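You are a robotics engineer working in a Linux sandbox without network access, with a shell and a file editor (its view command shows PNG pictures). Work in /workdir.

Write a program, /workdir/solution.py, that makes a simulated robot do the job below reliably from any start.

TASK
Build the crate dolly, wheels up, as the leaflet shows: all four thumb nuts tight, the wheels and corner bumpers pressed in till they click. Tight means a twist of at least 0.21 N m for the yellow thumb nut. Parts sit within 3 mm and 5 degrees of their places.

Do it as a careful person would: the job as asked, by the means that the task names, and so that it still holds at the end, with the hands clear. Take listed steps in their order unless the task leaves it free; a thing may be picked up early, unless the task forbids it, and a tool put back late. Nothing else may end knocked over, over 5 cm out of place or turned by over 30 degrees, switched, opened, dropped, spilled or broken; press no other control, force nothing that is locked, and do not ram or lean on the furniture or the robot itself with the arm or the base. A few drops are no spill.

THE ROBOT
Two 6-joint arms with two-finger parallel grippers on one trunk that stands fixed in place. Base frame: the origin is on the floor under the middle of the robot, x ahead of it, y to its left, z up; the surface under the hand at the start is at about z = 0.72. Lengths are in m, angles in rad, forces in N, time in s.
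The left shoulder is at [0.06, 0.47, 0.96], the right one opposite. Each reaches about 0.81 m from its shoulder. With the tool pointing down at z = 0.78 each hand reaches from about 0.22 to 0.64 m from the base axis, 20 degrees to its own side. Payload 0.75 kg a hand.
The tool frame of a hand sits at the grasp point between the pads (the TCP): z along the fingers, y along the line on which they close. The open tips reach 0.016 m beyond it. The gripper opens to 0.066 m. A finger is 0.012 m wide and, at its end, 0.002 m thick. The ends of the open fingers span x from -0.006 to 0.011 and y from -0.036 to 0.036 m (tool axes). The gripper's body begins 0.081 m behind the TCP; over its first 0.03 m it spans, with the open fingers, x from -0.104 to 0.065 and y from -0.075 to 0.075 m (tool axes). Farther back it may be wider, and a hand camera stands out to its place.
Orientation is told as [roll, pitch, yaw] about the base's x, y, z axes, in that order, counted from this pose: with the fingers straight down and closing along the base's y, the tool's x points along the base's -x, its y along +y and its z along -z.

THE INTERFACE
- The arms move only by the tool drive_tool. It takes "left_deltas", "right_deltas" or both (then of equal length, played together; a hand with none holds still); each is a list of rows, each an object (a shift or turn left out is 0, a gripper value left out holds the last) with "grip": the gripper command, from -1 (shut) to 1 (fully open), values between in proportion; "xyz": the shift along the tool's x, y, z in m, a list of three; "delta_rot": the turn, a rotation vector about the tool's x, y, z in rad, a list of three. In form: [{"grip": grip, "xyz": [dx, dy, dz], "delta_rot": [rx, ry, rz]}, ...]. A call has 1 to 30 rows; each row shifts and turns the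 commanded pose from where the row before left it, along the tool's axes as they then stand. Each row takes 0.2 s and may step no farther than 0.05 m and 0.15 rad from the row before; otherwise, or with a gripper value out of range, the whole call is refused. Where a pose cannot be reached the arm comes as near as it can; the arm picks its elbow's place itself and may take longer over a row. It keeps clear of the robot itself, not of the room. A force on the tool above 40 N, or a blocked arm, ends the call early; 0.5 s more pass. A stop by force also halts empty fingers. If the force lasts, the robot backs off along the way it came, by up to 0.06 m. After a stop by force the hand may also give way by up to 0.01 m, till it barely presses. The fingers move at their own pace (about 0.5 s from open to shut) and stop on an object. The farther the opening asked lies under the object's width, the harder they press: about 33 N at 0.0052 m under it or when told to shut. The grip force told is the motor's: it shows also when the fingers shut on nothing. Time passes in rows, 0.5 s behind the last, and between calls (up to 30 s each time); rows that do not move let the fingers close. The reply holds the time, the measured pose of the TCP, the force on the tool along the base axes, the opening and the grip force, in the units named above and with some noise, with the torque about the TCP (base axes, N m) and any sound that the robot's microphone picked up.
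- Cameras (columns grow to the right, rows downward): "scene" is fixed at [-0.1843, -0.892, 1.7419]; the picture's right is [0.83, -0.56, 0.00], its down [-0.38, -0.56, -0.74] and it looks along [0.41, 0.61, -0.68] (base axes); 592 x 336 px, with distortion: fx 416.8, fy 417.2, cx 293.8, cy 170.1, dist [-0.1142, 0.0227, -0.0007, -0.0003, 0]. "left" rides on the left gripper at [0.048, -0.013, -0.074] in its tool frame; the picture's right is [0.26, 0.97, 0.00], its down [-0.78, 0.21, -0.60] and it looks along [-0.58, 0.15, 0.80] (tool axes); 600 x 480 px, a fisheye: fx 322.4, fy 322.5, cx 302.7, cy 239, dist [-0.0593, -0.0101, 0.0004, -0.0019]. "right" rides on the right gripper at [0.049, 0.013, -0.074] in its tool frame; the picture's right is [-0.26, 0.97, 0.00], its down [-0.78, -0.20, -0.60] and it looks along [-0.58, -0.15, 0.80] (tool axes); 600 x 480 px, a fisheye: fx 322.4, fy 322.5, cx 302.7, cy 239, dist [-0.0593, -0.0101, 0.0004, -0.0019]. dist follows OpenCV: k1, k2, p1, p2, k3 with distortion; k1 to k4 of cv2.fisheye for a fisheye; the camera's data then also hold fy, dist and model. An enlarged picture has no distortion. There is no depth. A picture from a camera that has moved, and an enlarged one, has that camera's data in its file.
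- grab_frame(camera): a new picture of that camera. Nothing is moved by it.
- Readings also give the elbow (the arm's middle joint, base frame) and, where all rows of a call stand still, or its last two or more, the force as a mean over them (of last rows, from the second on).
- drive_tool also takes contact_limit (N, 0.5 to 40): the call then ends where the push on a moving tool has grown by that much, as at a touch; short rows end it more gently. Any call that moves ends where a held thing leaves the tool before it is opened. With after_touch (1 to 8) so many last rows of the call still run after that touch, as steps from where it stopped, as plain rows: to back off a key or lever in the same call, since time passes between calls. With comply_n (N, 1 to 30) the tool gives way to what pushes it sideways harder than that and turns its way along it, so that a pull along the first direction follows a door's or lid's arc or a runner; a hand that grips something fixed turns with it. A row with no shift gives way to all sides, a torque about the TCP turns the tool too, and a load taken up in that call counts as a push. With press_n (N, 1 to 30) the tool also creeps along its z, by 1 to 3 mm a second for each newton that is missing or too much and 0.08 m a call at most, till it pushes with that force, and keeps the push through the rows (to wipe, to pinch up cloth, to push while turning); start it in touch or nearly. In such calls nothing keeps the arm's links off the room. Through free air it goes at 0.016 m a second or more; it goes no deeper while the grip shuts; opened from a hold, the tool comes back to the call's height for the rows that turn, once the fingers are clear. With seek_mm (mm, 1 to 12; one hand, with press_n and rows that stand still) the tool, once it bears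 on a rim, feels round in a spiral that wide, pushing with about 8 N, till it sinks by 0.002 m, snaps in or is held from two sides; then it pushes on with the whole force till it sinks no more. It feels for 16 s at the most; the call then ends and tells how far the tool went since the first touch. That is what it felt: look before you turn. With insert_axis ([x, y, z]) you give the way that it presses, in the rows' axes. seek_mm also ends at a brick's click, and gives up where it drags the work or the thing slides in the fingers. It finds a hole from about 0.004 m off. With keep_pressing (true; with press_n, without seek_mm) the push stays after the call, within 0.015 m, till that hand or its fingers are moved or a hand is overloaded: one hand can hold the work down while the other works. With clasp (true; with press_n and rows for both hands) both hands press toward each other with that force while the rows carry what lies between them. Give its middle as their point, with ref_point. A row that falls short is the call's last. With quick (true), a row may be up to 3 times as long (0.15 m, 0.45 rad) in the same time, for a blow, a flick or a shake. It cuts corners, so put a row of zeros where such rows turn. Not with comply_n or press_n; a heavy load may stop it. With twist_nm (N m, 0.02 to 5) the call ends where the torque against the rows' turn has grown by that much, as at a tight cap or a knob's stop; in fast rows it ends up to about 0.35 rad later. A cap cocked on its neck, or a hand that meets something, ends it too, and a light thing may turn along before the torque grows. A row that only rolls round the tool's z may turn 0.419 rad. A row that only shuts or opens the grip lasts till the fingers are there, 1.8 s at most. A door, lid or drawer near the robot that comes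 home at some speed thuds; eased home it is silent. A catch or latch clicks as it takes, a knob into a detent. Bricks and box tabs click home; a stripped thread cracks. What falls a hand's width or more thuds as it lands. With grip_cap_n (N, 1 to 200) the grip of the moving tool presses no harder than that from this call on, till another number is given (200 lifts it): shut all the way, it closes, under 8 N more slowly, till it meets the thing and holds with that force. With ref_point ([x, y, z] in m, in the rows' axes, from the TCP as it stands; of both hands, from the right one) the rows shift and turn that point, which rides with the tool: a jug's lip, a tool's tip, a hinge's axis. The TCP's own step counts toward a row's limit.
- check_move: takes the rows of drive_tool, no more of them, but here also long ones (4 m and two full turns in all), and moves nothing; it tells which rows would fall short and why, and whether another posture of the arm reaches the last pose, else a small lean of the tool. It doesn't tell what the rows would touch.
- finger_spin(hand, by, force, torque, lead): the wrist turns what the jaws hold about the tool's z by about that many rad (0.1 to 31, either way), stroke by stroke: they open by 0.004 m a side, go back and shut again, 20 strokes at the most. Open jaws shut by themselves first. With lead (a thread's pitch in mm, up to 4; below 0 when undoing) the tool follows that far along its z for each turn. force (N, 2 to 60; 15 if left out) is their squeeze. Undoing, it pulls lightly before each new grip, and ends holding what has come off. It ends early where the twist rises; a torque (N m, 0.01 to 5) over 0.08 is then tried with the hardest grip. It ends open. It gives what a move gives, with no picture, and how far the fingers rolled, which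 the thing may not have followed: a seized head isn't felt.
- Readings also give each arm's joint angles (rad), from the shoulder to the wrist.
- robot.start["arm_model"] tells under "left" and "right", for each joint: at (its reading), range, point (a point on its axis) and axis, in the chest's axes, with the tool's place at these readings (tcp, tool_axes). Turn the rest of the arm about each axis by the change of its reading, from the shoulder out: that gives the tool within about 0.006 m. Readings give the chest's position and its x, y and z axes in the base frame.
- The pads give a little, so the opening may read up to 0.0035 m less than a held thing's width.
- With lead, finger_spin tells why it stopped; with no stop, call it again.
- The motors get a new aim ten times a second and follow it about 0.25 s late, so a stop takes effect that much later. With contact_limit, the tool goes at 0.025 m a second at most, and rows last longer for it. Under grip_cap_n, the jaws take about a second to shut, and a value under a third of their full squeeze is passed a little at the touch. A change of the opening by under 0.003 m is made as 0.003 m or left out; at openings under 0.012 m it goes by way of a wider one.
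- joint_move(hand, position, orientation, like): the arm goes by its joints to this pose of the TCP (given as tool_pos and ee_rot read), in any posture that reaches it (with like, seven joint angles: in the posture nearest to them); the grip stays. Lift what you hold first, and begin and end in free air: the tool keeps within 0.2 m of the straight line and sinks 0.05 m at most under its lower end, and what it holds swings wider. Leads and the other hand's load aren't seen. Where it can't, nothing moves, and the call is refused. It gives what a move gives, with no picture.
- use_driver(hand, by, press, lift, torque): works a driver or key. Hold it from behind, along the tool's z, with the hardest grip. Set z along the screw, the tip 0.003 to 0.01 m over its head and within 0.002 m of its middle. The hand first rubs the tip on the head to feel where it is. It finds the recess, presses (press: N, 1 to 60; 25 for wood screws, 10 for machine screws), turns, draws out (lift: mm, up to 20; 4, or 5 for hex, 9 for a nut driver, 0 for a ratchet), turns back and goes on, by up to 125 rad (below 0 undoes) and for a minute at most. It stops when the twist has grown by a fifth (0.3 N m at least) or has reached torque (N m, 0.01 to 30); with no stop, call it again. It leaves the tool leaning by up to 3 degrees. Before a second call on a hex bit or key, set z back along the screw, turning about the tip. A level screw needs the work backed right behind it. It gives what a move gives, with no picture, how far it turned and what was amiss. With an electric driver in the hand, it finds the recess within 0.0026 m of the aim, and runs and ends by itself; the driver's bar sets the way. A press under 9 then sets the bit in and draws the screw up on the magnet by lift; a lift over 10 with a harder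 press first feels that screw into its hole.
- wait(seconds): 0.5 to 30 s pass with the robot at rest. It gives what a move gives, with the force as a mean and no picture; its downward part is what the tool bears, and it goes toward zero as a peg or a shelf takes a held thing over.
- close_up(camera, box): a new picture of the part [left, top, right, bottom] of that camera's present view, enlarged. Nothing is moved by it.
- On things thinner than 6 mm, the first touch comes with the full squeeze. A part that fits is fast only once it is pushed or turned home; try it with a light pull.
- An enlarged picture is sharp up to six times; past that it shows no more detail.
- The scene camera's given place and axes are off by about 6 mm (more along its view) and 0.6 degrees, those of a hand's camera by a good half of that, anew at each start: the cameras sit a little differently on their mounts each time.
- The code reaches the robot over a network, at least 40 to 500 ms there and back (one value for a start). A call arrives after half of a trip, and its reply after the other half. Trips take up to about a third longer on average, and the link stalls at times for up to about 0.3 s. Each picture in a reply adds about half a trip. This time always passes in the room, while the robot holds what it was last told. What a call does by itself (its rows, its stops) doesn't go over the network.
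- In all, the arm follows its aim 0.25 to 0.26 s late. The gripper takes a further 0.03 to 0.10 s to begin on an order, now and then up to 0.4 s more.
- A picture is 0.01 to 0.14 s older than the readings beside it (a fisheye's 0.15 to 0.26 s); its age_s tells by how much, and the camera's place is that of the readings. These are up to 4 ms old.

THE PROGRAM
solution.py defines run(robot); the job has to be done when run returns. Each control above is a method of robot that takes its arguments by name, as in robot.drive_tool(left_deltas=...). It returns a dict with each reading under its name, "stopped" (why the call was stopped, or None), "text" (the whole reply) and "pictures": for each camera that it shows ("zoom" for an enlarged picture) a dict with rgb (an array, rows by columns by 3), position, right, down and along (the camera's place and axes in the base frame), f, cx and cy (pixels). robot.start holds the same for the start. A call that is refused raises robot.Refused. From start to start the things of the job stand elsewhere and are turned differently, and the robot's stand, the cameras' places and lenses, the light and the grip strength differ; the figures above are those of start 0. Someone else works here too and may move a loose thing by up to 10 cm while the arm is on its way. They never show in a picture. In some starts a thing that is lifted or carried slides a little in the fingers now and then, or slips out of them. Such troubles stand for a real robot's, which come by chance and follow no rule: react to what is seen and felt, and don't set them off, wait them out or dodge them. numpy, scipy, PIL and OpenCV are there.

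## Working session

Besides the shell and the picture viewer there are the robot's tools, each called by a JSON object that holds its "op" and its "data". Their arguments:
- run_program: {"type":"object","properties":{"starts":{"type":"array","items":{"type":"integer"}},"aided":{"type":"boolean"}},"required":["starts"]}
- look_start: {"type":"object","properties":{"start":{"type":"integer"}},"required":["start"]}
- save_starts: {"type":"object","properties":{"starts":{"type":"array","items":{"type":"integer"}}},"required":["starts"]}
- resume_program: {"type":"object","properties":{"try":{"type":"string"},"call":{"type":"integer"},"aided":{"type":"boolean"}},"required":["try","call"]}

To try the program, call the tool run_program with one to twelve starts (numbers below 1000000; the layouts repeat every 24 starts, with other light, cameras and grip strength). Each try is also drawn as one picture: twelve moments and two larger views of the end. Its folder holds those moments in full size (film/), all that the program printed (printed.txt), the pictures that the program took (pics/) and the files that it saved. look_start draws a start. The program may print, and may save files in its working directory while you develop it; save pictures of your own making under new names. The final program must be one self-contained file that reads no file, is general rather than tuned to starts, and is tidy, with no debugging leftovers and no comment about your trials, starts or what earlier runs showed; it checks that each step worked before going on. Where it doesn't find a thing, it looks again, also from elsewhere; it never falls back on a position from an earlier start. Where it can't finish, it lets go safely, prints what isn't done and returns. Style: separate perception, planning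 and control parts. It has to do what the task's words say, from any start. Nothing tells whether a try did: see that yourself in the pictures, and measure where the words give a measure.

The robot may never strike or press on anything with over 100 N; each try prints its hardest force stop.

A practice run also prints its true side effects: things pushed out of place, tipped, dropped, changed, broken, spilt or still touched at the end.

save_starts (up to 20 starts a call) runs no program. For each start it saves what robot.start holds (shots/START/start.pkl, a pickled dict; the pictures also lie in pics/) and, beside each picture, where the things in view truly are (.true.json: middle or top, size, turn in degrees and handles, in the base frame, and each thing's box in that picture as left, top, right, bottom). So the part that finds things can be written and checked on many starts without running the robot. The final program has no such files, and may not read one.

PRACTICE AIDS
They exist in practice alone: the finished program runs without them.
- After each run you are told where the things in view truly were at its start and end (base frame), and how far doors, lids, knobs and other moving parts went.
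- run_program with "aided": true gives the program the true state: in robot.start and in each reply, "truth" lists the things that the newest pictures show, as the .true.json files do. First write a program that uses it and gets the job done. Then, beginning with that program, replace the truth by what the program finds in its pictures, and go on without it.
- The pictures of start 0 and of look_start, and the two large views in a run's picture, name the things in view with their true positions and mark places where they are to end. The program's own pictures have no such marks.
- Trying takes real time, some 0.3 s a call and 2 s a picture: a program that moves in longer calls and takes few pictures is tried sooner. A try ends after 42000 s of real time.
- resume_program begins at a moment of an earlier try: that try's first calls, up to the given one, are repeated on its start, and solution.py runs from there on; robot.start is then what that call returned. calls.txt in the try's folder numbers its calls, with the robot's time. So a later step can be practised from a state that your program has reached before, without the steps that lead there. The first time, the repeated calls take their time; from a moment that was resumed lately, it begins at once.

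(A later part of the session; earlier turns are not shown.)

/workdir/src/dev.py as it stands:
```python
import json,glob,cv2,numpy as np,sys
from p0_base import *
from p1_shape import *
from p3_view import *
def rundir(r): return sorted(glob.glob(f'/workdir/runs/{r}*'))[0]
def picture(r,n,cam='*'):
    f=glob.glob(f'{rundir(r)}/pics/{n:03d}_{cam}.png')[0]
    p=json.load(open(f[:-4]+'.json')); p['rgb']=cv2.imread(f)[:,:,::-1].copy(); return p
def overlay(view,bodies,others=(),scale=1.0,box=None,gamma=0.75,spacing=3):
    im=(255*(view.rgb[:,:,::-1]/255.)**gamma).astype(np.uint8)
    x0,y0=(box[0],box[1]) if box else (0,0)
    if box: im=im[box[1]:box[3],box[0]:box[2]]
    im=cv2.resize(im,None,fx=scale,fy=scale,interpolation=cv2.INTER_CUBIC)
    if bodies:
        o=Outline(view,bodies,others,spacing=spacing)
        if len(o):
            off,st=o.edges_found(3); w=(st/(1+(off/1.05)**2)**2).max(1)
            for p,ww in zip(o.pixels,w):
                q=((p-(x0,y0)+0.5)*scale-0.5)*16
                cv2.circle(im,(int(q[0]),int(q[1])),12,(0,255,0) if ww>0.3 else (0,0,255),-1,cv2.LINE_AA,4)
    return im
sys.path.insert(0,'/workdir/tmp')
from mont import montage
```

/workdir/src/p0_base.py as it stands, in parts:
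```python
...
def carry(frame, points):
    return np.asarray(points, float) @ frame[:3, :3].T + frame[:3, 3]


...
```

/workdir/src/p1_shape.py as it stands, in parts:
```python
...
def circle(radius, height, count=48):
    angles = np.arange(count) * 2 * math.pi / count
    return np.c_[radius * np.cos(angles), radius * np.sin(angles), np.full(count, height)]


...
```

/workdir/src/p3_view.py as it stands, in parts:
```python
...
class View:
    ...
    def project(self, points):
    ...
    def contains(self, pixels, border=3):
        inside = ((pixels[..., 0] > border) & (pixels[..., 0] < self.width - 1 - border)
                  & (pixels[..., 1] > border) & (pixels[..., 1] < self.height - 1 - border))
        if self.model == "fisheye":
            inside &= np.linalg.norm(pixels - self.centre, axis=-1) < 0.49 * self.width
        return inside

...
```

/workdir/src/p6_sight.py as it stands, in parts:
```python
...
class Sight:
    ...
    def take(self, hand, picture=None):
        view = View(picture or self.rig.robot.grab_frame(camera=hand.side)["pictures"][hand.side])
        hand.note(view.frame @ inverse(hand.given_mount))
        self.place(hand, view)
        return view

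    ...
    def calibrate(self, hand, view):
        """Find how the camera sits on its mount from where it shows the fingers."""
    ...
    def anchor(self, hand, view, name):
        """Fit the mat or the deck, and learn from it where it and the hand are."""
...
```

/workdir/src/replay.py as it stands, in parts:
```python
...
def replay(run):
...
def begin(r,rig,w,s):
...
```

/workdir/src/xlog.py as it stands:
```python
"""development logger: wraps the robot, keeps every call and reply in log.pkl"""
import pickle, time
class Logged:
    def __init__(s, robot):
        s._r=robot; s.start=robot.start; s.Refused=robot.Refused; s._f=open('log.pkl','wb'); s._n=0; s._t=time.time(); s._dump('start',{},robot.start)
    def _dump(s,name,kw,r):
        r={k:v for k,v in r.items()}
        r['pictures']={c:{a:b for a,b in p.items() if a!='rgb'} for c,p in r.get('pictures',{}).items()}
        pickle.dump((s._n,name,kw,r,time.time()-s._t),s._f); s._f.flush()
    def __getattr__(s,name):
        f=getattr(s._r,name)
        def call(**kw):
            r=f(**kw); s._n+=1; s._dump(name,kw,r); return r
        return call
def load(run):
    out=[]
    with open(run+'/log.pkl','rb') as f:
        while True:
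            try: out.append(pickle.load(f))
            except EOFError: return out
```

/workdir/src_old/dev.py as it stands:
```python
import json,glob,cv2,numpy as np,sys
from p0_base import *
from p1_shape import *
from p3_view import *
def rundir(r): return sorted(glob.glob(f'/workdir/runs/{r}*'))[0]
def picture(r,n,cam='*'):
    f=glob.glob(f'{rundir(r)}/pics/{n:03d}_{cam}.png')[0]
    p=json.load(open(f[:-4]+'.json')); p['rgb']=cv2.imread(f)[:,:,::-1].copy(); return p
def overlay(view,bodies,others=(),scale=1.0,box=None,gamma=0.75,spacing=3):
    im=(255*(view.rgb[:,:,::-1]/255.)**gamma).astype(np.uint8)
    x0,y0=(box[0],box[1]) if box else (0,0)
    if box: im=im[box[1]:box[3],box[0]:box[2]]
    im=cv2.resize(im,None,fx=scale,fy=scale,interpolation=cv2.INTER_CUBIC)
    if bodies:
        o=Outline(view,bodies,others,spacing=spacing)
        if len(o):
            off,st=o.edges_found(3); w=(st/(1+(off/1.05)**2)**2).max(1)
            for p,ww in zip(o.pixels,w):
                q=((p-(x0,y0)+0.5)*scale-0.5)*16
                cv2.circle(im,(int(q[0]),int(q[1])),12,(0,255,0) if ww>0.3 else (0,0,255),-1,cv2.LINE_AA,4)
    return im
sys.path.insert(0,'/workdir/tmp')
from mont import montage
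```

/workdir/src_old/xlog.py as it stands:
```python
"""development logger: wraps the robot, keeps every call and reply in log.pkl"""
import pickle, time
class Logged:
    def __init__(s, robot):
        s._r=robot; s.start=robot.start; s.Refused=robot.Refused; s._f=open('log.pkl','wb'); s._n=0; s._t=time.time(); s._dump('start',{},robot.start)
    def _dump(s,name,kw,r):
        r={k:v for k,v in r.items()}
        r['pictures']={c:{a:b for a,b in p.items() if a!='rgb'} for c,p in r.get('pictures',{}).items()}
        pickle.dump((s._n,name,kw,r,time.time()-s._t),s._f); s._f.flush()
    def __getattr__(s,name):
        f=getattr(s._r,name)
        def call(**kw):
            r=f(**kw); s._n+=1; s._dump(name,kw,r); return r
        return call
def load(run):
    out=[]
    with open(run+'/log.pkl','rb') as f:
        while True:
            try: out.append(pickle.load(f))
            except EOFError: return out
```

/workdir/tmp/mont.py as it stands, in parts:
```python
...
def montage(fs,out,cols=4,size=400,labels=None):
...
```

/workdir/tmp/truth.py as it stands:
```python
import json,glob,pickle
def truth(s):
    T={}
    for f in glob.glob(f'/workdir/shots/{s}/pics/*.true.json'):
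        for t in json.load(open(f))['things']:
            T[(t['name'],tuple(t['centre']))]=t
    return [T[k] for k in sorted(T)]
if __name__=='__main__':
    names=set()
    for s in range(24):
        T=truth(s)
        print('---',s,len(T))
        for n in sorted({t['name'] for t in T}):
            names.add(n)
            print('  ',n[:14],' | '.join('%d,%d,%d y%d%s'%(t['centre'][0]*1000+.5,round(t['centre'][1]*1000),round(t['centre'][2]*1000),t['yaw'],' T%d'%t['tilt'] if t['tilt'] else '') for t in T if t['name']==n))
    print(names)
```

```bash
cd /workdir && cat src_old/devx.py && cat runs/016_start0/solution.py && cat tmp/t_scan.py tmp/mont.py
```

```text
"""helpers for experiments"""
import sys,time,pickle,json,glob,os
from p6_sight import *
from devarm import tool,which
from xlog import Logged
from dev import overlay
cv2.setNumThreads(1)
np.set_printoptions(precision=1,suppress=True,linewidth=220)
OFF={0:(0,0),2:(0,0),9:(0,0),11:(0,0),17:(0,0),1:(0,-.05),4:(0,.05),20:(0,.05),13:(0,-.1),3:(.05,.05),7:(.05,.05),12:(.05,.05),15:(.05,.05),16:(.05,.05),21:(.05,0),23:(.05,0),8:(.05,-.05),22:(.05,-.05),6:(.05,-.1),5:(.1,.05),14:(.1,.05),18:(.1,.1),19:(.1,-.05),10:(.1,-.1)}
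class X:
    def __init__(s,robot,state=None):
        s.raw=robot; s.robot=Logged(robot); s.f=open('x.txt','a'); s.n=0
        if state:
            d=pickle.load(open(state,'rb')); s.__dict__.update(d); s.rig.robot=s.robot; s.robot._n=d['calls']; s.rig.read(robot.start) if 'left_tool_pos' in robot.start else None
            return
        s.st=which(robot); s.rig=Rig(s.robot); s.sight=Sight(s.rig); s.B=s.rig.belief; o=OFF[s.st]; s.off=np.array([*o,0]); s.on=[]; s.v={}
        s.B.place('deck',pose((.481+o[0],-.03+o[1],.742)),[.005,.005,.0003,.001,.001,.01])
        s.B.place('mat',pose((.4415+o[0],-.03+o[1],.726)),[.005,.005,.0003,.0005,.0005,.01])
        s.L=s.rig.hands['left']; s.R=s.rig.hands['right']
    def save(s,name):
        r=s.rig.robot; s.rig.robot=None
        d={k:v for k,v in s.__dict__.items() if k not in('raw','robot','f')}; d['calls']=s.robot._n
        pickle.dump(d,open(name+'.pkl','wb')); s.rig.robot=r; s.p('SAVED',name,'call',s.robot._n)
    def p(s,*a): print(s.robot._n,*a,file=s.f,flush=True)
    def show(s,view,bodies,tag='',others=()):
        s.n+=1; cv2.imwrite(f'o{s.n:03d}_{tag}.jpg',overlay(view,bodies,others,scale=1.5))
    def installed(s,margin=2*MM): return [Body(SHAPES[k],s.B.frames['deck']@F,margin) for k,F in s.on]
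    def held(s,h,margin=2*MM): return [Body(SHAPES[h.load[0]],h.tool@h.load[1],margin)] if h.load else []
    def look(s,h,mat=True,deck=True,others=()):
        v=s.sight.look(h); t='look'
        for name in ['deck']*deck+['mat']*mat:
            o=s.installed()+s.held(h)+list(others)+([Body(SHAPES['deck'],s.B.frames['deck'],3*MM)] if name=='mat' else [])
            pv=h.tool[:3,3]; f=s.sight.anchor(h,v,name,o); t+=f" | {name} {f.support:.2f} n{f.count} {np.r_[carry(f.motion,pv)-pv,turn_vector(f.motion)]*1000}"
        s.p(t); return v
    def prepare(s,h):
        sg=1 if h.side=='left' else -1
        vs=[View(s.raw.start['pictures'][h.side])]
        s.travel(h,tool(s.off*(.5,1,0)+(.38,sg*.2-.03,.92),0)); vs.append(s.sight.look(h))
        f=s.sight.calibrate(h,vs); s.p('cal',h.side,round(f.support,2),f.motion[:3,3]*1000)
        s.look(h)
        for yaw in (-60,60):
            s.travel(h,tool(s.off*(.5,1,0)+(.40,sg*.17-.03,.86),yaw-sg*20)); s.look(h)
    def travel(s,h,T,z=None):
        "up, across by joints, down"
        A=h.tool; pts=[]
        if z:
            if A[2,3]<z-0.005: pts+=[h.reading_for(t) for t in line(A,shifted(A,EZ*(z-A[2,3])),.02)]
        q0=pts[-1] if pts else h.q
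        top=shifted(T,EZ*max(0,z-T[2,3])) if z else T
        q1=h.reading_for(top); n=math.ceil(max(np.abs(q1-q0).max()/.1,np.linalg.norm(top[:3,3]-A[:3,3])/.03,1))
        pts+=[q0+(q1-q0)*(k+1)/n for k in range(n)]
        if z and T[2,3]<z: pts+=[h.reading_for(t) for t in line(top,T,.02)]
        assert all(h.chain.allows(q) for q in pts),('limits',q1)
        r=s.rig.drive({h:[h.aim(q) for q in pts]},2); h.learn_lag(); s.p('travel miss',h.miss(T)*1000,'stretch %.3f'%h.chain.stretch(T),r['stopped'] or '')
    def locate(s,h,v,kind,F,spread=(4*MM,4*MM,1*MM,.01,.01,.05),others=()):
        f=fit_bodies([v],[Body(SHAPES[kind],F)],F[:3,3],np.array(spread),others)
        G=f.motion@F; s.p('locate',kind,'%.2f n%d'%(f.support,f.count),twist_between(F,G)*1000,'at',G[:3,3]*1000); s.show(v,[Body(SHAPES[kind],G)],kind,others); return G
    def inhand(s,h,v,spread=(1.5*MM,1.5*MM,1.5*MM,.02,.02,.02)):
        k,G=h.load; F=h.tool@G
        f=fit_bodies([v],[Body(SHAPES[k],F)],h.tool[:3,3],np.array(spread))
        h.load=(k,inverse(h.tool)@f.motion@F); s.p('inhand',k,'%.2f n%d'%(f.support,f.count),twist_between(F,f.motion@F)*1000)
    def settle(s,h,T,tag='',**k):
        t='settle '+tag
        for i in range(k.pop('tries',5)):
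            m=h.miss(T); t+=' %s'%(m[:3]*1000)
            if h.settle(T,tries=1,**k): break
        s.p(t,'final',h.miss(T)*1000)
    def state(s,h,tag='',ref=None):
        P=h.tool@h.load[1] if h.load else h.tool
        s.p(tag,'rel' if ref is not None else 'at',twist_between(ref,P)*1000 if ref is not None else P[:3,3]*1000,'F',h.force,'Mz %.2f'%h.torque[2],'w %.1f sq %.0f'%(h.width*1000,h.squeeze),'cmd-read',(h.command[:3,3]-h.chain.forward(h.q)[:3,3])*1000)
    def extra(s,r):
        t=[l for l in r['text'].split('\n') if not l.startswith(('left','right','chest','time','truth'))]
        if t or r['stopped']: s.p('   TEXT',r['stopped'],' | '.join(t)[:500])
    def truth(s,kind,near):
        sys.path.insert(0,'/workdir/tmp'); from truth import truth
        t=min([t for t in truth(s.st) if kind in t['name']],key=lambda t:np.linalg.norm(np.array(t['centre'][:2])-near))
        c=np.array(t['centre']); R=about_z((t['yaw']+180)*DEG)
        if kind=='fork': return pose(c+R[:,1]*.0285-EZ*.021,R)
        if kind=='nut': return pose(c-EZ*.008)
        if kind=='bumper': return pose(c-EZ*.0105)
        if kind=='brace': return pose(c-EZ*.004)
        if kind=='wheel': return pose(c,about_z(90*DEG)@Z_TO_X) if t['size'][2]>.045 else pose(c)
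    def pick(s,h,kind,F,G,opening,high=.05):
        s.travel(h,shifted(F@G,EZ*high),z=.85); v=s.look(h); F=s.locate(h,v,kind,F,(4*MM,4*MM,1*MM,.01,.01,.05 if kind in('fork','brace','wheel') else 1e-3))
        h.grip(opening)
        h.move(shifted(F@G,EZ*.022),step=.01); s.settle(h,shifted(F@G,EZ*.022),within=1*MM); v=s.look(h); F=s.locate(h,v,kind,F,(1.5*MM,1.5*MM,MM,.005,.005,.01 if kind in('fork','brace','wheel') else 1e-3))
        h.move(F@G,step=.004); s.settle(h,F@G,within=1*MM)
        h.grip(0); s.state(h,'gripped'); h.load=(kind,inverse(h.tool)@F)
        h.move(shifted(h.tool,EZ*.06),step=.008); s.state(h,'lifted')
        v=s.look(h); s.inhand(h,v); s.show(v,s.held(h,-.3*MM),'held')
    def goal(s,h,S,z,d=(0,0)): return s.B.frames['deck']@pose((*d,z))@S@inverse(h.load[1])
    def over(s,h,S,z):
        s.travel(h,s.goal(h,S,z+.015),z=.85); s.B.covariance+=np.diag(np.r_[np.tile([0]*12+[.003]*6,2),[0]*12])**2; v=s.look(h); s.inhand(h,v)
        h.move(s.goal(h,S,z+.003),step=.005); s.settle(h,s.goal(h,S,z+.003),within=1.5*MM); v=s.look(h); s.inhand(h,v,(.5*MM,)*3+(.01,)*3); s.show(v,s.held(h,-.3*MM)+[Body(SHAPES['deck'],s.B.frames['deck'])],'over',s.installed(0))
        s.settle(h,s.goal(h,S,z+.002),within=.6*MM,turn_within=.008,weights=(1,1,.3),tries=6)
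    def down(s,h,S,zs,stop=.009,tag='down'):
        for z in zs:
            r=h.move(s.goal(h,S,z*MM),step=.002,free=False); s.state(h,tag+' %.0f'%z,s.B.frames['deck']@S); s.extra(r)
            if r['stopped'] or (inverse(s.B.frames['deck'])@h.tool@h.load[1])[2,3]-S[2,3]>z*MM+stop: break
    def release(s,h,S,opening):
        k=h.load[0]; h.follow([h.tool],free=False); h.grip(opening); h.load=None; s.on.append((k,S))
        h.move(shifted(h.tool,EZ*.04),step=.005); s.B.loosen('deck',[MM,MM,0,0,0,.005]); s.check(h,k,S)
    def check(s,h,k,S,dz=2*MM):
        v=s.look(h); F=s.B.frames['deck']@S; G=s.locate(h,v,k,F,(MM,MM,dz,.01,.01,.01),others=[Body(SHAPES[a],s.B.frames['deck']@b,0) for a,b in s.on if b is not S]); return G
def grasp(yaw,tip,pitch=0):
    G=tool((0,0,0),yaw,pitch); G[:3,3]=np.array(tip)-G[:3,0]*TIP_MIDDLE-G[:3,2]*TIP; return G
import sys; sys.path.insert(0,'/workdir/src')
from devx import *
def deck_pose(x,cx,cy,ang):
    M=x.B.frames['mat']; rear=np.array([.125,0,-.016])
    return M@pose((cx+.125,cy,0),about_y(ang))@pose(-rear)
def drag(x,cx,cy):
    H={x.L:1,x.R:-1}; G={h:grasp(0,(-PEG_X,s*PEG_Y,.002),8) for h,s in H.items()}
    for h in H:
        h.grip(.03); x.travel(h,shifted(x.B.frames['deck']@G[h],EZ*.04),z=.85); x.look(h)
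        h.move(shifted(x.B.frames['deck']@G[h],EZ*.016),step=.008); x.look(h); x.settle(h,shifted(x.B.frames['deck']@G[h],EZ*.016),within=1.2*MM)
        h.move(x.B.frames['deck']@G[h],step=.004); x.settle(h,x.B.frames['deck']@G[h],within=1*MM)
    x.rig.read(x.robot.drive_tool(left_deltas=[{'grip':-1}],right_deltas=[{'grip':-1}]))
    D=x.B.frames['deck']; G={h:inverse(D)@h.tool for h in H}
    for h in H: x.state(h,'peg')
    def to(E,tag,step):
        nonlocal D
        P=line(D,E,step,.012); r=x.rig.drive({h:h.aims([p@G[h] for p in P]) for h in H},1); D=E; x.extra(r)
        for h in H: x.p(tag,h.side,h.miss(E@G[h])*1000,h.force,'w %.1f'%(h.width*1000))
    c=(inverse(x.B.frames['mat'])@D)[:3,3]
    to(deck_pose(x,c[0],c[1],.11),'lift',.004)
    to(deck_pose(x,cx,cy,.11),'drag',.006)
    ang=0 if cx-.125>-.112 else .010/(cx+.125+.1145)
    to(deck_pose(x,cx,cy,ang-.005),'down',.004)
    x.rig.read(x.robot.drive_tool(left_deltas=[{'grip':-.2}],right_deltas=[{'grip':-.2}]))
    x.rig.drive({h:h.aims(line(h.tool,shifted(h.tool,EZ*.06),.01)[:6]) for h in H},1)
    x.B.place('deck',deck_pose(x,cx,cy,ang),[.003,.003,.002,.005,.02,.01])
    for h in H: h.grip(.066); v=x.look(h); x.show(v,[Body(SHAPES['deck'],x.B.frames['deck'])],'deck',x.installed(0)); x.p('DECK',twist_between(deck_pose(x,cx,cy,ang),x.B.frames['deck'])*1000,'ang',ang)
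    x.robot.grab_frame(camera='scene')
def run(robot):
    x=X(robot); y0=x.off[1]-.03
    x.travel(x.L,tool((.3,.45,.95),0)); x.prepare(x.R); x.travel(x.R,tool((.3,-.45,.95),0)); x.prepare(x.L)
    a,b=(x.R,x.L) if y0<0 else (x.L,x.R); t=0 if x.off[0]<.01 else 15
    for h,S in ((a,pose((-ROW,0,0))),(b,pose((-.012,.06 if b is x.L else -.06,.004)))):
        sg=1 if h is x.L else -1; o=x.L if h is x.R else x.R
        x.travel(o,tool((.3,-sg*.45,.95),0),z=.9)
        x.pick(h,'brace',x.truth('brace',(.35,y0+sg*.17)),grasp(-90*sg,(0,sg*.025,.0015),t if h is a else t*2),.056)
        if h is a: x.over(h,S,.026); x.down(h,S,(22,16,10,4,-3))
        else: x.over(h,S,.01); x.down(h,S,(4,-3))
        x.release(h,S,.05)
    for h,sg in ((x.L,1),(x.R,-1)):
        h.grip(.066); x.travel(h,tool(x.off+(.29,-.03+sg*.17,.82),0),z=.86); x.look(h); x.travel(h,tool(x.off+(.31,-.03+sg*.14,.81),-sg*60)); x.look(h); x.travel(h,tool(x.off+(.32,-.03+sg*.25,.86),0))
    x.save('braces')
    drag(x,-.09,0); x.save('up')
    for h in (x.L,x.R): pass
    x.travel(x.L,tool(x.off+(.25,.26,.79),-90,30),z=.86); v=x.look(x.L); x.show(v,[Body(SHAPES['deck'],x.B.frames['deck'])],'side',x.installed(0))
    drag(x,-.06,-.08)
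    drag(x,.04,0)
import sys; sys.path.insert(0,'/workdir/src')
from replay import *
from truth import truth
OFF={0:(0,0),2:(0,0),9:(0,0),11:(0,0),17:(0,0),1:(0,-.05),4:(0,.05),20:(0,.05),13:(0,-.1),3:(.05,.05),7:(.05,.05),12:(.05,.05),15:(.05,.05),16:(.05,.05),21:(.05,0),23:(.05,0),8:(.05,-.05),22:(.05,-.05),6:(.05,-.1),5:(.1,.05),14:(.1,.05),18:(.1,.1),19:(.1,-.05),10:(.1,-.1)}
for st in map(int,sys.argv[1:]):
    r,rig,w,s,frames=replay(f'017_start{st}'); begin(r,rig,w,s); done=set(); t=time.time(); ims=[]
    for n,h,p in frames:
        v=s.take(h,p)
        if h.side not in done: f=s.calibrate(h,v); done.add(h.side)
        for name in ('deck','mat'): f=s.anchor(h,v,name)
        s.scan(v)
        ims.append(overlay(v,w.bodies(without=('deck',)),[w.body('deck')])[:400])
    M=pose((.441+OFF[st%24][0],-.03+OFF[st%24][1],.726))@inverse(w.mat); T=truth(st%24); o=''; used=set()
    for k in KINDS:
        o+=' | '+k
        for p in w.loose(k):
            F=M@w.frame(p); c=carry(F,MIDDLES[k]); tilt=math.degrees(math.acos(np.clip(F[2,2],-1,1)))
            m=[(np.linalg.norm(np.array(x['centre'])-c),i) for i,x in enumerate(T) if k in x['name'].replace('wheel fork','fork')]
            e=min(m); 
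            if e[0]<.02:
                used.add(e[1]); x=T[e[1]]; o+=' %.2f/%.0f'%(p.score,e[0]*1000)
                if k=='fork':
                    dy=wrapped(math.atan2(F[1,0],F[0,0])-(x['yaw']+180)*DEG)/DEG
                    if abs(dy)>3: o+='YAW%.0f'%dy
                if k!='wheel' and abs(tilt-x['tilt'])>4: o+='T%.0f(%.0f)'%(tilt,x['tilt'])
            else: o+=' %.2f@%d,%d,%dT%.0f'%(p.score,*(c*1000),tilt)
    print(st,'%.0fs'%(time.time()-t),[len(w.loose(k)) for k in KINDS],o,'MISSED',[(x['name'],x['centre']) for i,x in enumerate(T) if i not in used],flush=True)
    pickle.dump((w.mat,[(p.kind,p.local) for p in w.parts]),open(f'/workdir/tmp/layout{st%24}.pkl','wb'))
    pickle.dump(ims,open('/workdir/tmp/ims.pkl','wb'))
import sys,cv2,glob,numpy as np,os
def montage(fs,out,cols=4,size=400,labels=None):
    ims=[]
    for k,f in enumerate(fs):
        i=cv2.imread(f) if isinstance(f,str) else f
        s=size/max(i.shape[:2]); i=cv2.resize(i,None,fx=s,fy=s,interpolation=cv2.INTER_AREA if s<1 else cv2.INTER_CUBIC)
        o=np.zeros((size,size,3),np.uint8); o[:i.shape[0],:i.shape[1]]=i[:size,:size]
        lab=labels[k] if labels else (os.path.basename(f)[:-4] if isinstance(f,str) else str(k))
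        cv2.putText(o,lab,(3,14),0,0.5,(0,255,0),1); ims.append(o)
    while len(ims)%cols: ims.append(np.zeros_like(ims[0]))
    cv2.imwrite(out,np.vstack([np.hstack(ims[i:i+cols]) for i in range(0,len(ims),cols)]))
if __name__=='__main__':
    run=glob.glob(f'/workdir/runs/{sys.argv[1]}*')[0]
    ns=[]
    for a in sys.argv[4:]:
        ns+= list(range(int(a.split('-')[0]),int(a.split('-')[1])+1)) if '-' in a else [int(a)]
    fs=[f for n in ns for f in sorted(glob.glob(f'{run}/pics/{n:03d}_*.png'))]
    montage(fs,'/workdir/tmp/a.png',int(sys.argv[2]),int(sys.argv[3]))
```

View /workdir/start0/pics/000_scene.png

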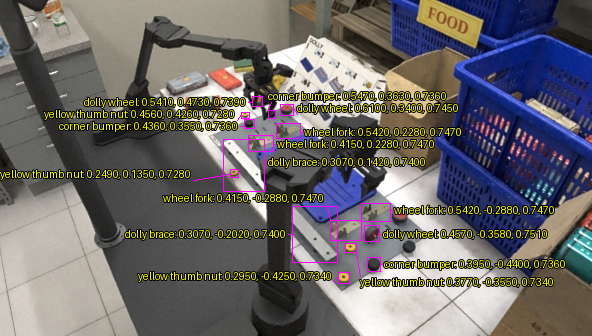

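```bash
cd /workdir && cat solution.py | head -50; cat tmp/truth.py; python3 - <<'E'
import json,glob,collections
c=collections.Counter()
for f in glob.glob('shots/*/pics/*.true.json'):
    d=json.load(open(f)); d=d if isinstance(d,list) else d.get('things',d)
    for t in d: c[t['name']]+=1
print(c)
E
cat runs/015_start0/solution.py
```

```text
import sys; sys.path.insert(0,'/workdir/src_old')
from finddeck import *
def view_pose(h,p,azim=0,dist=.24):
    d=p-h.chain.shoulder; base=math.atan2(d[1],d[0])*.5+azim
    for pitch in (0,10,20,30,40):
        T=tool((0,0,0),base/DEG,pitch); ray=T[:3,:3]@about_y(-20*DEG)@EZ
        T[:3,3]=p-ray*dist-T[:3,:3]@h.mount[:3,3]
        if h.chain.stretch(T)<.59 and h.chain.allows(h.chain.solve(T)): return T
def run(robot):
    x=X.__new__(X); x.raw=robot; x.robot=Logged(robot); x.f=open('x.txt','a'); x.rig=Rig(x.robot); x.sight=Sight(x.rig); x.B=x.rig.belief
    L,R=x.rig.hands['left'],x.rig.hands['right']
    sc,cx,cy,yaw=find_deck([View(p) for p in robot.start['pictures'].values()])
    pickle.dump((sc,cx,cy,yaw),open('deck.pkl','wb'))
    x.travel(L,tool((.3,.5,.97),0))
    for h,s in ((R,-1),(L,1)):
        for px,py in ((cx-.02,cy+s*.12),(.33,cy+s*.10),(.33,cy+s*.30),(.33,cy+s*.50),(cx,cy+s*.50),(cx-.02,cy+s*.30),(cx+.13,cy+s*.30),(cx+.14,cy+s*.50)):
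            T=view_pose(h,np.array([px,py,.73]))
            if T is None: x.p('no pose',px,py); continue
            x.travel(h,T); x.rig.read(x.robot.drive_tool(**{h.side+'_deltas':[{}]})); x.robot.grab_frame(camera=h.side)
        x.travel(h,tool((.3,s*.5,.97),0))
import json,glob,pickle
def truth(s):
    T={}
    for f in glob.glob(f'/workdir/shots/{s}/pics/*.true.json'):
        for t in json.load(open(f))['things']:
            T[(t['name'],tuple(t['centre']))]=t
    return [T[k] for k in sorted(T)]
if __name__=='__main__':
    names=set()
    for s in range(24):
        T=truth(s)
        print('---',s,len(T))
        for n in sorted({t['name'] for t in T}):
            names.add(n)
            print('  ',n[:14],' | '.join('%d,%d,%d y%d%s'%(t['centre'][0]*1000+.5,round(t['centre'][1]*1000),round(t['centre'][2]*1000),t['yaw'],' T%d'%t['tilt'] if t['tilt'] else '') for t in T if t['name']==n))
    print(names)
Counter({'wheel fork': 288, 'yellow thumb nut': 288, 'dolly wheel': 216, 'corner bumper': 216, 'dolly brace': 144})
import sys; sys.path.insert(0,'/workdir/src')
from devx import *
def run(robot):
    x=X(robot,'/workdir/runs/014_start0/tight.pkl'); h=x.R; o=x.L; x.robot._n=183
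    q0=h.q[5]; tot=0
    def roll(a,n=1):
        nonlocal tot; tot+=a*n
        r=x.rig.read(x.robot.drive_tool(right_deltas=[{'delta_rot':[0,0,a]}]*n+[{}]*3)); x.extra(r); x.p('cmd %.2f went %.3f lag %.0f Mz %.2f w %.1f'%(tot,h.q[5]-q0,(tot-h.q[5]+q0)*1000,h.torque[2],h.width*1000))
    roll(.2,11)
    for k in range(18): roll(.1)
    h.grip(.044); x.robot.drive_tool(right_deltas=[{'xyz':[0,0,-.02]}]*4+[{}]); x.rig.read(x.robot.wait(seconds=.5)); h.trim[:]=0; h.jump(h.q)
    x.on.append(('nut',pose((-ROW,-STUD,.011)))); x.B.loosen('deck',[5*MM,5*MM,0,0,0,.05])
    # hand pictures
    x.travel(o,tool((.36,.2,.93),-90,50))
    for yaw in (0,90,-90):
        x.travel(h,tool((.38,-.06,.90),yaw),z=.9); x.sight.look(o)
    x.travel(o,tool((.3,.45,.95),0))
    x.travel(h,tool((.40,-.15,.88),0)); x.look(h)
    W=pose((.457,-.358,.751),about_z(90*DEG)@Z_TO_X)
    G=inverse(W)@pose(W[:3,3])@grasp(0,(0,0,.0105))
    x.pick(h,'wheel',W,G,.046)
    S=pose((-ROW,-PIN,.0425),about_z(180*DEG)@Z_TO_X); x.over(h,S,.014); x.save('wheel')
    x.down(h,S,(10,8,6,4,2,0,-2,-4,-6,-8,-10,-12,-15,-18),stop=.03)
    v=x.look(h); x.inhand(h,v,(3*MM,)*3+(.02,)*3); x.state(h,'end',x.B.frames['deck']@S)
    x.release(h,S,.036); x.save('wheeled')
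    x.pick(h,'bumper',x.truth('bumper',(.39,-.44)),grasp(0,(0,0,.005)),.05)
    x.travel(h,tool((.38,-.08,.92),90),z=.9)
    x.travel(o,tool((.37,.1,.9),-90,55)); o.move(tool((.37,-.02,.87),-90,75)); v=x.sight.look(o); p=v.project((h.tool@h.load[1])[:3,3]); x.robot.close_up(camera='left',box=[int(p[0]-80),int(p[1]-80),int(p[0]+80),int(p[1]+80)])
    o.move(tool((.37,.1,.9),-90,55)); x.travel(o,tool((.3,.45,.95),0))
    S=pose((-PEG_X,-PEG_Y,0),about_z(45*DEG)); x.over(h,S,.013); x.save('bumper')
    x.down(h,S,(12,10,8,6,4,2,0,-2,-4,-6,-8,-10,-12,-15),stop=.03)
    v=x.look(h); x.inhand(h,v,(3*MM,)*3+(.02,)*3); x.state(h,'end',x.B.frames['deck']@S)
    x.release(h,S,.046); x.save('bumped')
```

```bash
cd /workdir && cat > tmp/plan_view.py <<'E'
import sys; sys.path.insert(0,'/workdir/src')
from replay import *
st=int(sys.argv[1]); r,rig,w,s,frames=replay(f'017_start{st}'); begin(r,rig,w,s); done=set(); ims=[]
for n,h,p in frames:
    v=s.take(h,p)
    if h.side not in done: s.calibrate(h,v); done.add(h.side)
    for name in ('deck','mat'): s.anchor(h,v,name)
    im=(255*(v.rgb[:,:,::-1]/255.)**.75).astype(np.uint8)
    for x in (.172,.2,.25,.3):
        P=carry(w.mat,[(x,y,-.006) for y in np.arange(-.6,.61,.01)]); px=v.project(P)
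        for k,q in enumerate(px):
            if v.contains(q): cv2.circle(im,tuple(map(int,q)),3 if k%10==0 else 1,(0,0,255) if k!=60 else (0,255,0),-1)
    ims.append(im)
montage([ims[int(i)] for i in sys.argv[2:]],'/workdir/tmp/a.png',2,600)
E
OPENBLAS_NUM_THREADS=1 python3 tmp/plan_view.py 24 0 6 8 14
```

```text
(no output)
```

View /workdir/tmp/a.png

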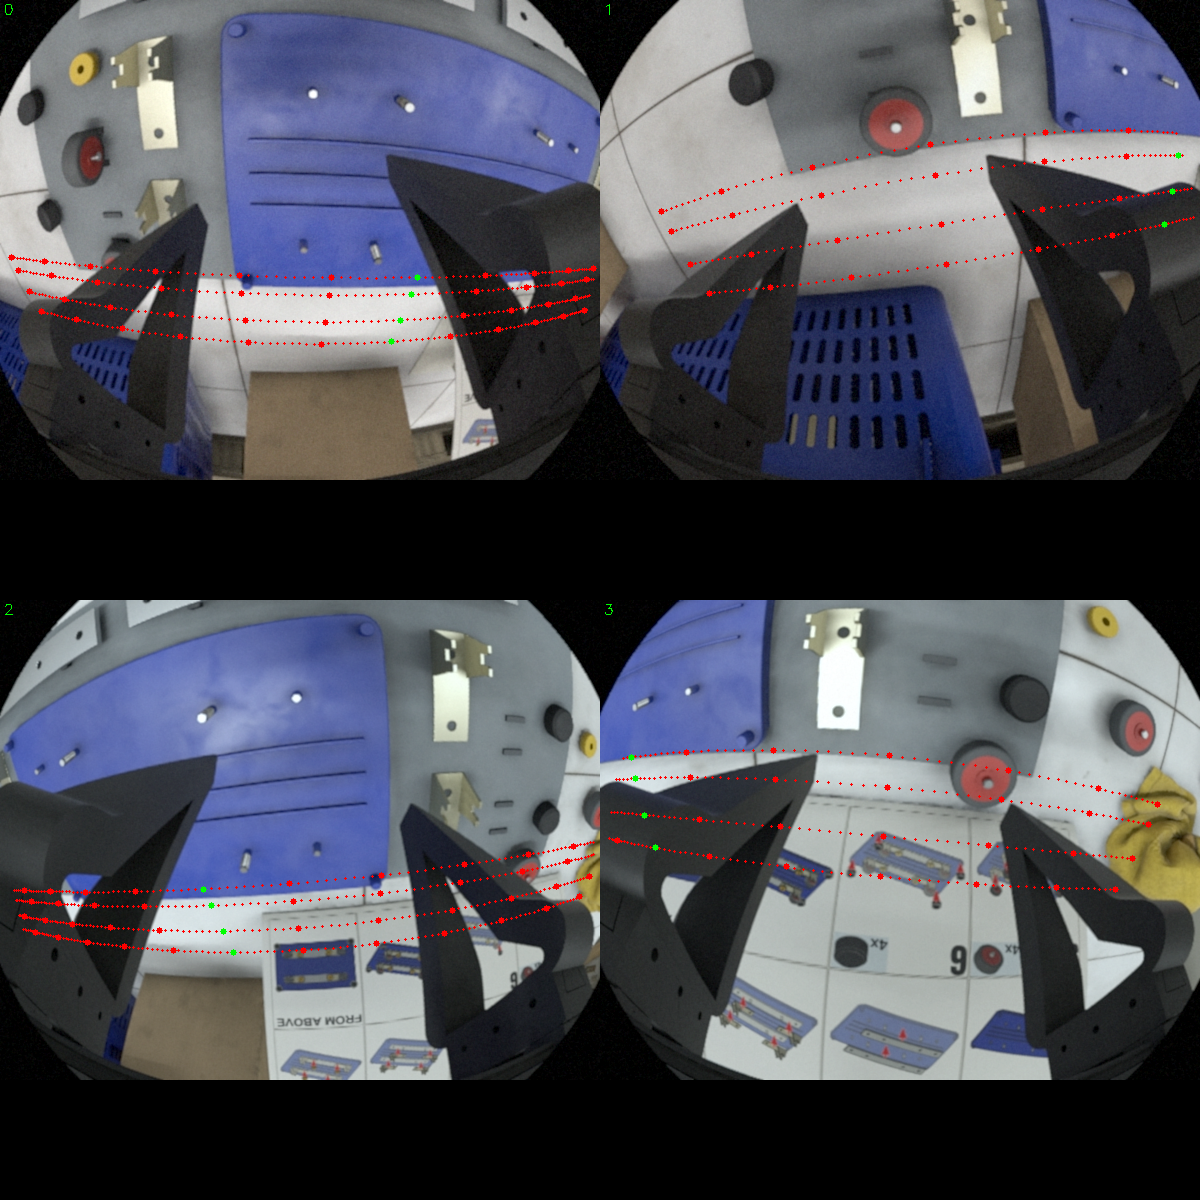

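```bash
cd /workdir && cat runs/014_start0/solution.py; tail -32 runs/014_start0/x.txt | cut -c1-170; head -22 runs/015_start0/x.txt | cut -c1-120; python3 - <<'E'
import sys; sys.path.insert(0,'src')
from xlog import load
for n,name,kw,r,t in load('runs/015_start0'):
    if 'snap' in r.get('text',''): print(list(r.keys())); print(r['text'][-600:]); break
E
```

```text
import sys; sys.path.insert(0,'/workdir/src')
from devx import *
def resync(x,h):
    h.command=h.chain.forward(h.q); h.goal=h.q; h.way[:]=0; h.trim[:]=0
def run(robot):
    x=X(robot,'/workdir/runs/013_start0/seek.pkl'); h=x.R; o=x.L
    resync(x,h); h.load=None
    S=pose((-ROW,-STUD,.011)); z=.007
    h.grip(.042)
    def where():
        x.B.loosen('deck',[MM,MM,0,0,0,.01]); v=x.look(h,mat=False,others=[Body(SHAPES['nut'],x.B.frames['deck']@S@pose((0,0,z)),2*MM)])
        N=x.locate(h,v,'nut',x.B.frames['deck']@S@pose((0,0,z)),(.3*MM,.3*MM,1.5*MM,.002,.002,.001)); D=inverse(x.B.frames['deck']@S)@N
        x.p('NUT',D[:3,3]*1000,'deck',x.B.frames['deck'][:3,3]*1000,'in tool',(inverse(h.tool)@N)[:3,3]*1000); return D[2,3]
    def T(yaw):
        G=tool((0,0,0),yaw); G[:3,3]=np.array((0,0,z+.0025))-G[:3,0]*.003-G[:3,2]*TIP
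        return x.B.frames['deck']@S@G
    def roll(a,b,step=20): return [T(y) for y in np.linspace(a,b,1+math.ceil(abs(a-b)/step))[1:]]
    z=where()
    h.follow(roll(45,110,8)); 
    for k in range(16):
        x.settle(h,T(110),within=1*MM,tries=2)
        h.grip(0); x.state(h,'grip')
        r=h.follow(roll(110,-70,7.5),free=False,twist_nm=.25); x.extra(r); x.state(h,'turned t=%.0f lag %.0f'%(r['time'],(h.chain.solve(h.command)-h.q)[5]*1000))
        if r['stopped']: resync(x,h); break
        h.grip(.042); h.follow(roll(-70,110,7.5)); z=where()
    x.save('tight')
    h.grip(.042); z=where()
165 settle  [ 0.1 -0.7 -1.2] [-0.1 -0.6 -0.1] final [-0.1 -0.6 -0.1 -3.7  0.4 -2.9]
166 grip at [414.  -98.3 773.7] F [4.1 4.2 0.6] Mz 0.01 w 28.1 sq 34 cmd-read [-2.7 -1.   6.1]
167 turned t=305 lag 7 at [ 415.7 -104.5  772.7] F [ 7.7  6.6 -8.9] Mz 0.01 w 28.1 sq 33 cmd-read [-0.6 -1.4  9.5]
170 look | deck 0.73 n604 [-0.9 -0.2  0.1 -0.9  0.5 -1.5]
170 locate nut 0.65 n112 [ 0.  -0.4 -0.7 -0.   0.1  0. ] at [ 414.3 -102.2  754.5]
170 NUT [ 0.  -0.4  1.6] deck [480.7 -30.2 742.1] in tool [ 3.5  0.8 20. ]
172 settle  [-0.7 -0.3 -1.8] [-1.6  0.4 -1.6] final [ 0.3  0.4  1.4 -2.3  1.1  0.8]
173 grip at [412.8 -99.5 771.4] F [ 9.   9.2 -0.1] Mz 0.06 w 28.1 sq 33 cmd-read [-3.7  0.3  6.1]
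174 turned t=321 lag 3 at [ 414.6 -103.3  771. ] F [10.4 11.8 -9.5] Mz 0.00 w 28.1 sq 33 cmd-read [-1.  -2.6  9.9]
177 look | deck 0.72 n597 [-0.9  0.2  0.2 -0.5  0.7 -3.3]
177 locate nut 0.69 n112 [ 0.  -0.4 -0.6 -0.1 -0.   0. ] at [ 413.6 -102.   753.9]
177 NUT [ 0.  -0.4  0.9] deck [480.3 -30.2 742.1] in tool [ 4.  -0.4 18.7]
177 settle  [ 0.7 -0.4 -0.5] final [ 0.7 -0.4 -0.5  0.5 -1.2 -0.3]
178 grip at [412.8 -98.5 772.6] F [ 3.1  3.1 -2.8] Mz 0.01 w 28.1 sq 33 cmd-read [-2.7  0.2  8.3]
179 turned t=335 lag 2 at [ 414.7 -102.6  771.9] F [10.2 12.   0.4] Mz -0.03 w 28.1 sq 33 cmd-read [-1.6 -3.3  8.6]
182 look | deck 0.72 n587 [-0.   0.9 -0.1 -1.2 -0.  -2.1]
182 locate nut 0.70 n111 [ 0.  -0.4 -0.6 -0.  -0.   0. ] at [ 413.7 -100.9  753.3]
182 NUT [ 0.  -0.4  0.4] deck [480.6 -29.4 742.1] in tool [ 3.   0.7 18.7]
182 settle  [-0.7  0.2 -0.5] final [-0.7  0.2 -0.5 -2.2 -1.5 -2.9]
183 grip at [413.8 -98.5 772.2] F [ 6.1  6.1 -2.9] Mz -0.08 w 28.1 sq 33 cmd-read [-4.   0.1  8.3]
184 turned t=350 lag 32 at [ 414.6 -101.4  771.5] F [ 7.9  7.6 -3.1] Mz 0.27 w 28.1 sq 33 cmd-read [-2.1 -3.6  8.3]
187 look | deck 0.73 n590 [-0.  -0.1 -0.2 -1.6  0.3  0.6]
187 locate nut 0.64 n114 [ 0.  -0.3 -0.6 -0.3  0.   0. ] at [ 413.8 -100.6  752.8]
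187 NUT [ 0.  -0.3 -0.2] deck [480.7 -29.1 742.1] in tool [ 3.6 -0.7 18.9]
189 settle  [ 0.8 -0.  -0.7] [-1.8 -1.6 -0. ] final [ 0.4  0.3 -0.2  1.2 -1.8 -0.2]
190 grip at [412.3 -97.8 771.3] F [ 6.8  6.3 -1.8] Mz 0.05 w 28.1 sq 33 cmd-read [-4.   0.7  8.2]
191    TEXT stopped in row 3 (right hand): the torque grew by the amount asked; the commanded pose is now the measured one stopped in row 3 (right hand): the torque grew 
191 turned t=363 lag 2935 at [413.4 -96.7 770.8] F [5.  6.9 3.1] Mz -0.34 w 28.1 sq 33 cmd-read [-0.8 -8.1  8.3]
191 SAVED tight call 191
193 look | deck 0.67 n657 [-0.8  0.3  0.1 -1.2  0.3 -3.9]
193 locate nut 0.70 n114 [ 0.  -0.2  0.  -0.4 -0.1 -0. ] at [ 413.2 -100.1  752.8]
193 NUT [ 0.  -0.2 -0.2] deck [480.3 -29.  742.1] in tool [ 3.8  0.9 17.6]
184 cmd 2.20 went 2.187 lag 13 Mz 0.04 w 28.1
185 cmd 2.30 went 2.284 lag 16 Mz 0.15 w 28.1
186 cmd 2.40 went 2.380 lag 20 Mz 0.08 w 28.1
187 cmd 2.50 went 2.480 lag 20 Mz 0.08 w 28.1
188 cmd 2.60 went 2.581 lag 19 Mz 0.09 w 28.1
189 cmd 2.70 went 2.686 lag 14 Mz 0.08 w 28.1
190 cmd 2.80 went 2.782 lag 18 Mz 0.13 w 28.1
191 cmd 2.90 went 2.885 lag 15 Mz 0.09 w 28.1
192 cmd 3.00 went 2.972 lag 28 Mz 0.19 w 28.1
193 cmd 3.10 went 3.068 lag 32 Mz 0.22 w 28.1
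194 cmd 3.20 went 3.162 lag 38 Mz 0.33 w 28.1
195 cmd 3.30 went 3.250 lag 50 Mz 0.39 w 28.1
196 cmd 3.40 went 3.352 lag 48 Mz 0.42 w 28.1
197 cmd 3.50 went 3.432 lag 68 Mz 0.57 w 28.1
198 cmd 3.60 went 3.533 lag 67 Mz 0.55 w 28.1
199 cmd 3.70 went 3.634 lag 66 Mz 0.53 w 28.6
200 cmd 3.80 went 3.744 lag 56 Mz 0.48 w 28.8
201 cmd 3.90 went 3.856 lag 44 Mz 0.39 w 28.7
202 cmd 4.00 went 3.979 lag 21 Mz 0.09 w 28.1
207 travel miss [ 5.4  7.2  1.9  7.2 -7.8 31.4] stretch 0.337 
208 travel miss [-0.   1.3  0.  -0.4  0.4  4. ] stretch 0.539 
210 travel miss [-0.4 -0.2 -0.4 -0.4 -2.6  0.7] stretch 0.539 
['stopped', 'text', 'time', 'left_tool_pos', 'left_ee_rot', 'left_contact_force', 'left_torque', 'left_width', 'left_finger_force', 'left_joint angles', 'left_elbow', 'right_tool_pos', 'right_ee_rot', 'right_contact_force', 'right_torque', 'right_width', 'right_finger_force', 'right_joint angles', 'right_elbow', "right joints allow a turn about the tool's z of", 'chest position', 'chest axes', 'heard', 'pictures']
e: 0.1
left_joint angles: [0.082, -0.318, 0.0, 2.286, 0.009, 1.175, 0.079]
left_elbow: [0.0229, 0.4731, 1.264]
right_tool_pos: [0.4033, -0.1527, 0.809]
right_ee_rot: [-0.049, 0.003, 1.557]
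right_contact_force: [-3.9, -2.9, 20.5]
right_torque: [-0.33, 0.47, 0.02]
right_width: 0.019
right_finger_force: 33.2
right_joint angles: [0.761, 0.579, 0.0, 1.595, -0.047, 0.937, -0.77]
right_elbow: [0.2152, -0.3221, 1.1789]
right joints allow a turn about the tool's z of: [3.84, -2.269]
chest position: [-0.0004, 0.0, 0.9598]
chest axes: [[1.0, 0.0, 0.0004], [0.0, 1.0, 0.0], [-0.0004, 0.0, 1.0]]
heard: snap
```

```bash
cd /workdir && cat > tmp/plan_view.py <<'E'
import sys; sys.path.insert(0,'/workdir/src')
from replay import *
ims=[]
for st in map(int,sys.argv[1:]):
  r,rig,w,s,frames=replay(f'017_start{st}'); begin(r,rig,w,s); done=set()
  for k,(n,h,p) in enumerate(frames):
    if k not in (0,6,8,14): continue
    v=s.take(h,p)
    if h.side not in done: s.calibrate(h,v); done.add(h.side)
    for name in ('deck','mat'): s.anchor(h,v,name)
    if k in (0,8): continue
    im=(255*(v.rgb[:,:,::-1]/255.)**.75).astype(np.uint8)
    for x in (.21,.27):
        P=carry(w.mat,[(x,y,-.006) for y in np.arange(-.6,.61,.01)]); px=v.project(P)
        for k,q in enumerate(px):
            if v.contains(q): cv2.circle(im,tuple(map(int,q)),4 if k%10==0 else 1,(0,0,255) if k!=60 else (0,255,0),-1)
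    ims.append(im)
montage(ims,'/workdir/tmp/a.png',4,400)
E
OPENBLAS_NUM_THREADS=1 python3 tmp/plan_view.py 29 34 27 25
```

```text
(no output)
```

View /workdir/tmp/a.png

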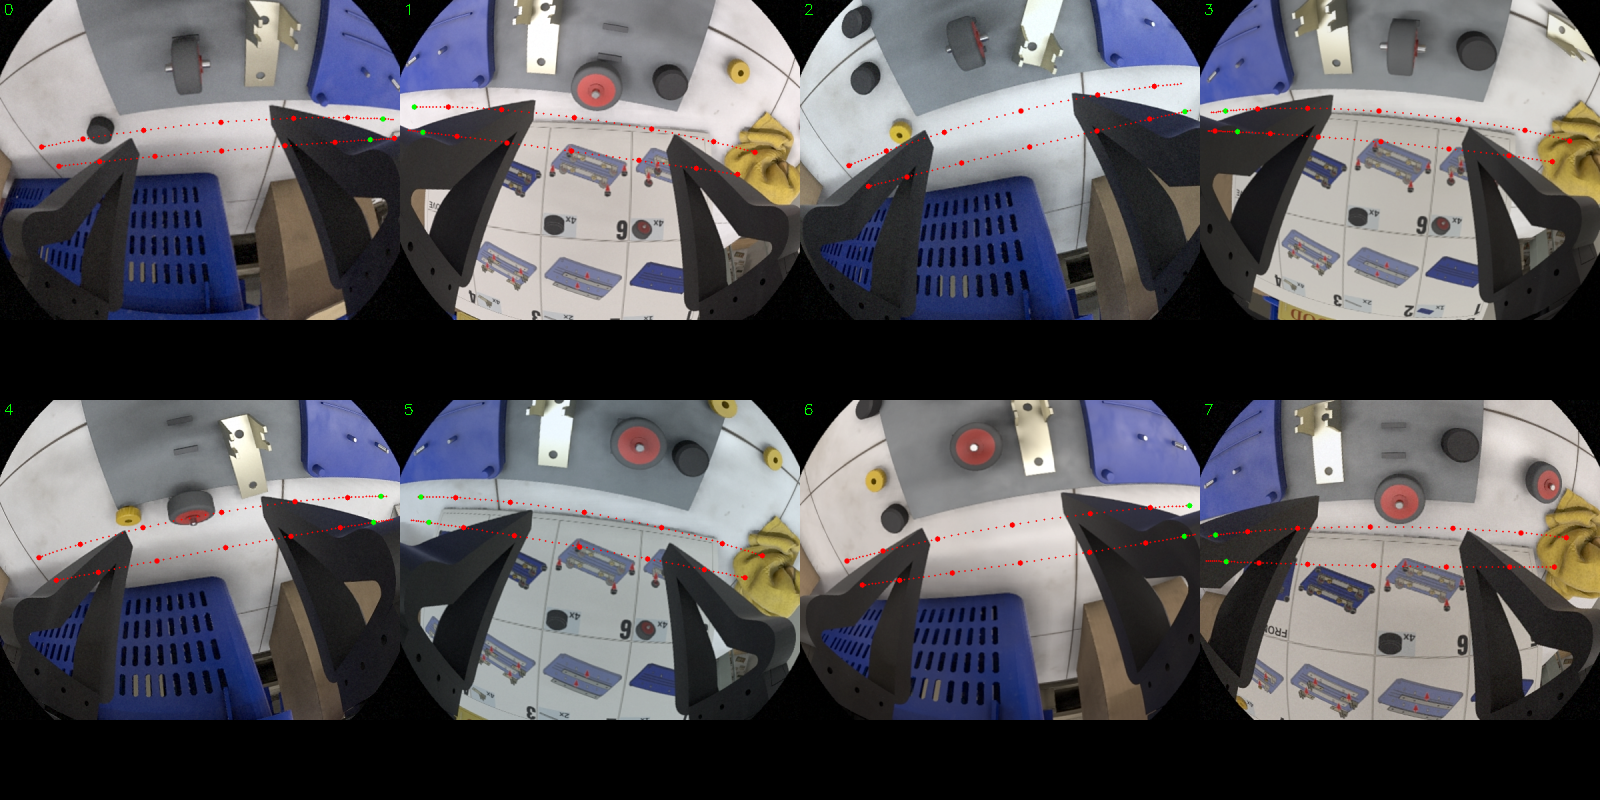

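```bash
cd /workdir
python3 - <<'E'
import sys; sys.path.insert(0,'src')
from xlog import load
import glob
seen=set()
for d in sorted(glob.glob('runs/01[1-6]*')):
    try: L=load(d)
    except Exception as e: continue
    for n,name,kw,r,t in L:
        s=r.get('stopped')
        ex=[l for l in r.get('text','').split('\n') if not l.startswith(('left','right','chest','time','truth'))] if name=='drive_tool' else []
        key=str(s)[:14]+str(s)[-40:]+str(ex)[:25]
        if (s or ex) and key not in seen: seen.add(key); print(d[5:],n,name,[k for k in kw if 'deltas' not in k],'|',s,'|',[e for e in ex if e!=s][:3])
E
```

```text
012_start0 96 finger_spin ['hand', 'by', 'lead'] | the grip shut on nothing | []
012_start0 100 finger_spin ['hand', 'by', 'lead'] | the jaws are shut, and hold nothing | []
013_start0 111 drive_tool ['press_n', 'seek_mm'] | stopped in row 3 (right hand): it sank and bears again, or is held from two sides; the commanded pose is now the measured one | ['the right tool went since the first touch: [0.0011, 0.0017, -0.0078]']
014_start0 191 drive_tool ['twist_nm'] | stopped in row 3 (right hand): the torque grew by the amount asked; the commanded pose is now the measured one | []
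015_start0 247 drive_tool [] | None | ['heard: snap']
015_start0 252 drive_tool [] | stopped in row 3 (right hand): the force on the tool passed its limit at 46 N (the readings are from after the stop); the commanded pose is now the measured one | ['stops so far: 1, the hardest at 46 N']
015_start0 254 drive_tool [] | None | ['stops so far: 1, the hardest at 46 N']
015_start0 311 drive_tool [] | None | ['heard: snap', 'stops so far: 1, the hardest at 46 N']
016_start14 67 drive_tool [] | stopped in row 7 (right hand): the held thing left the tool; the commanded pose is now the measured one | []
```

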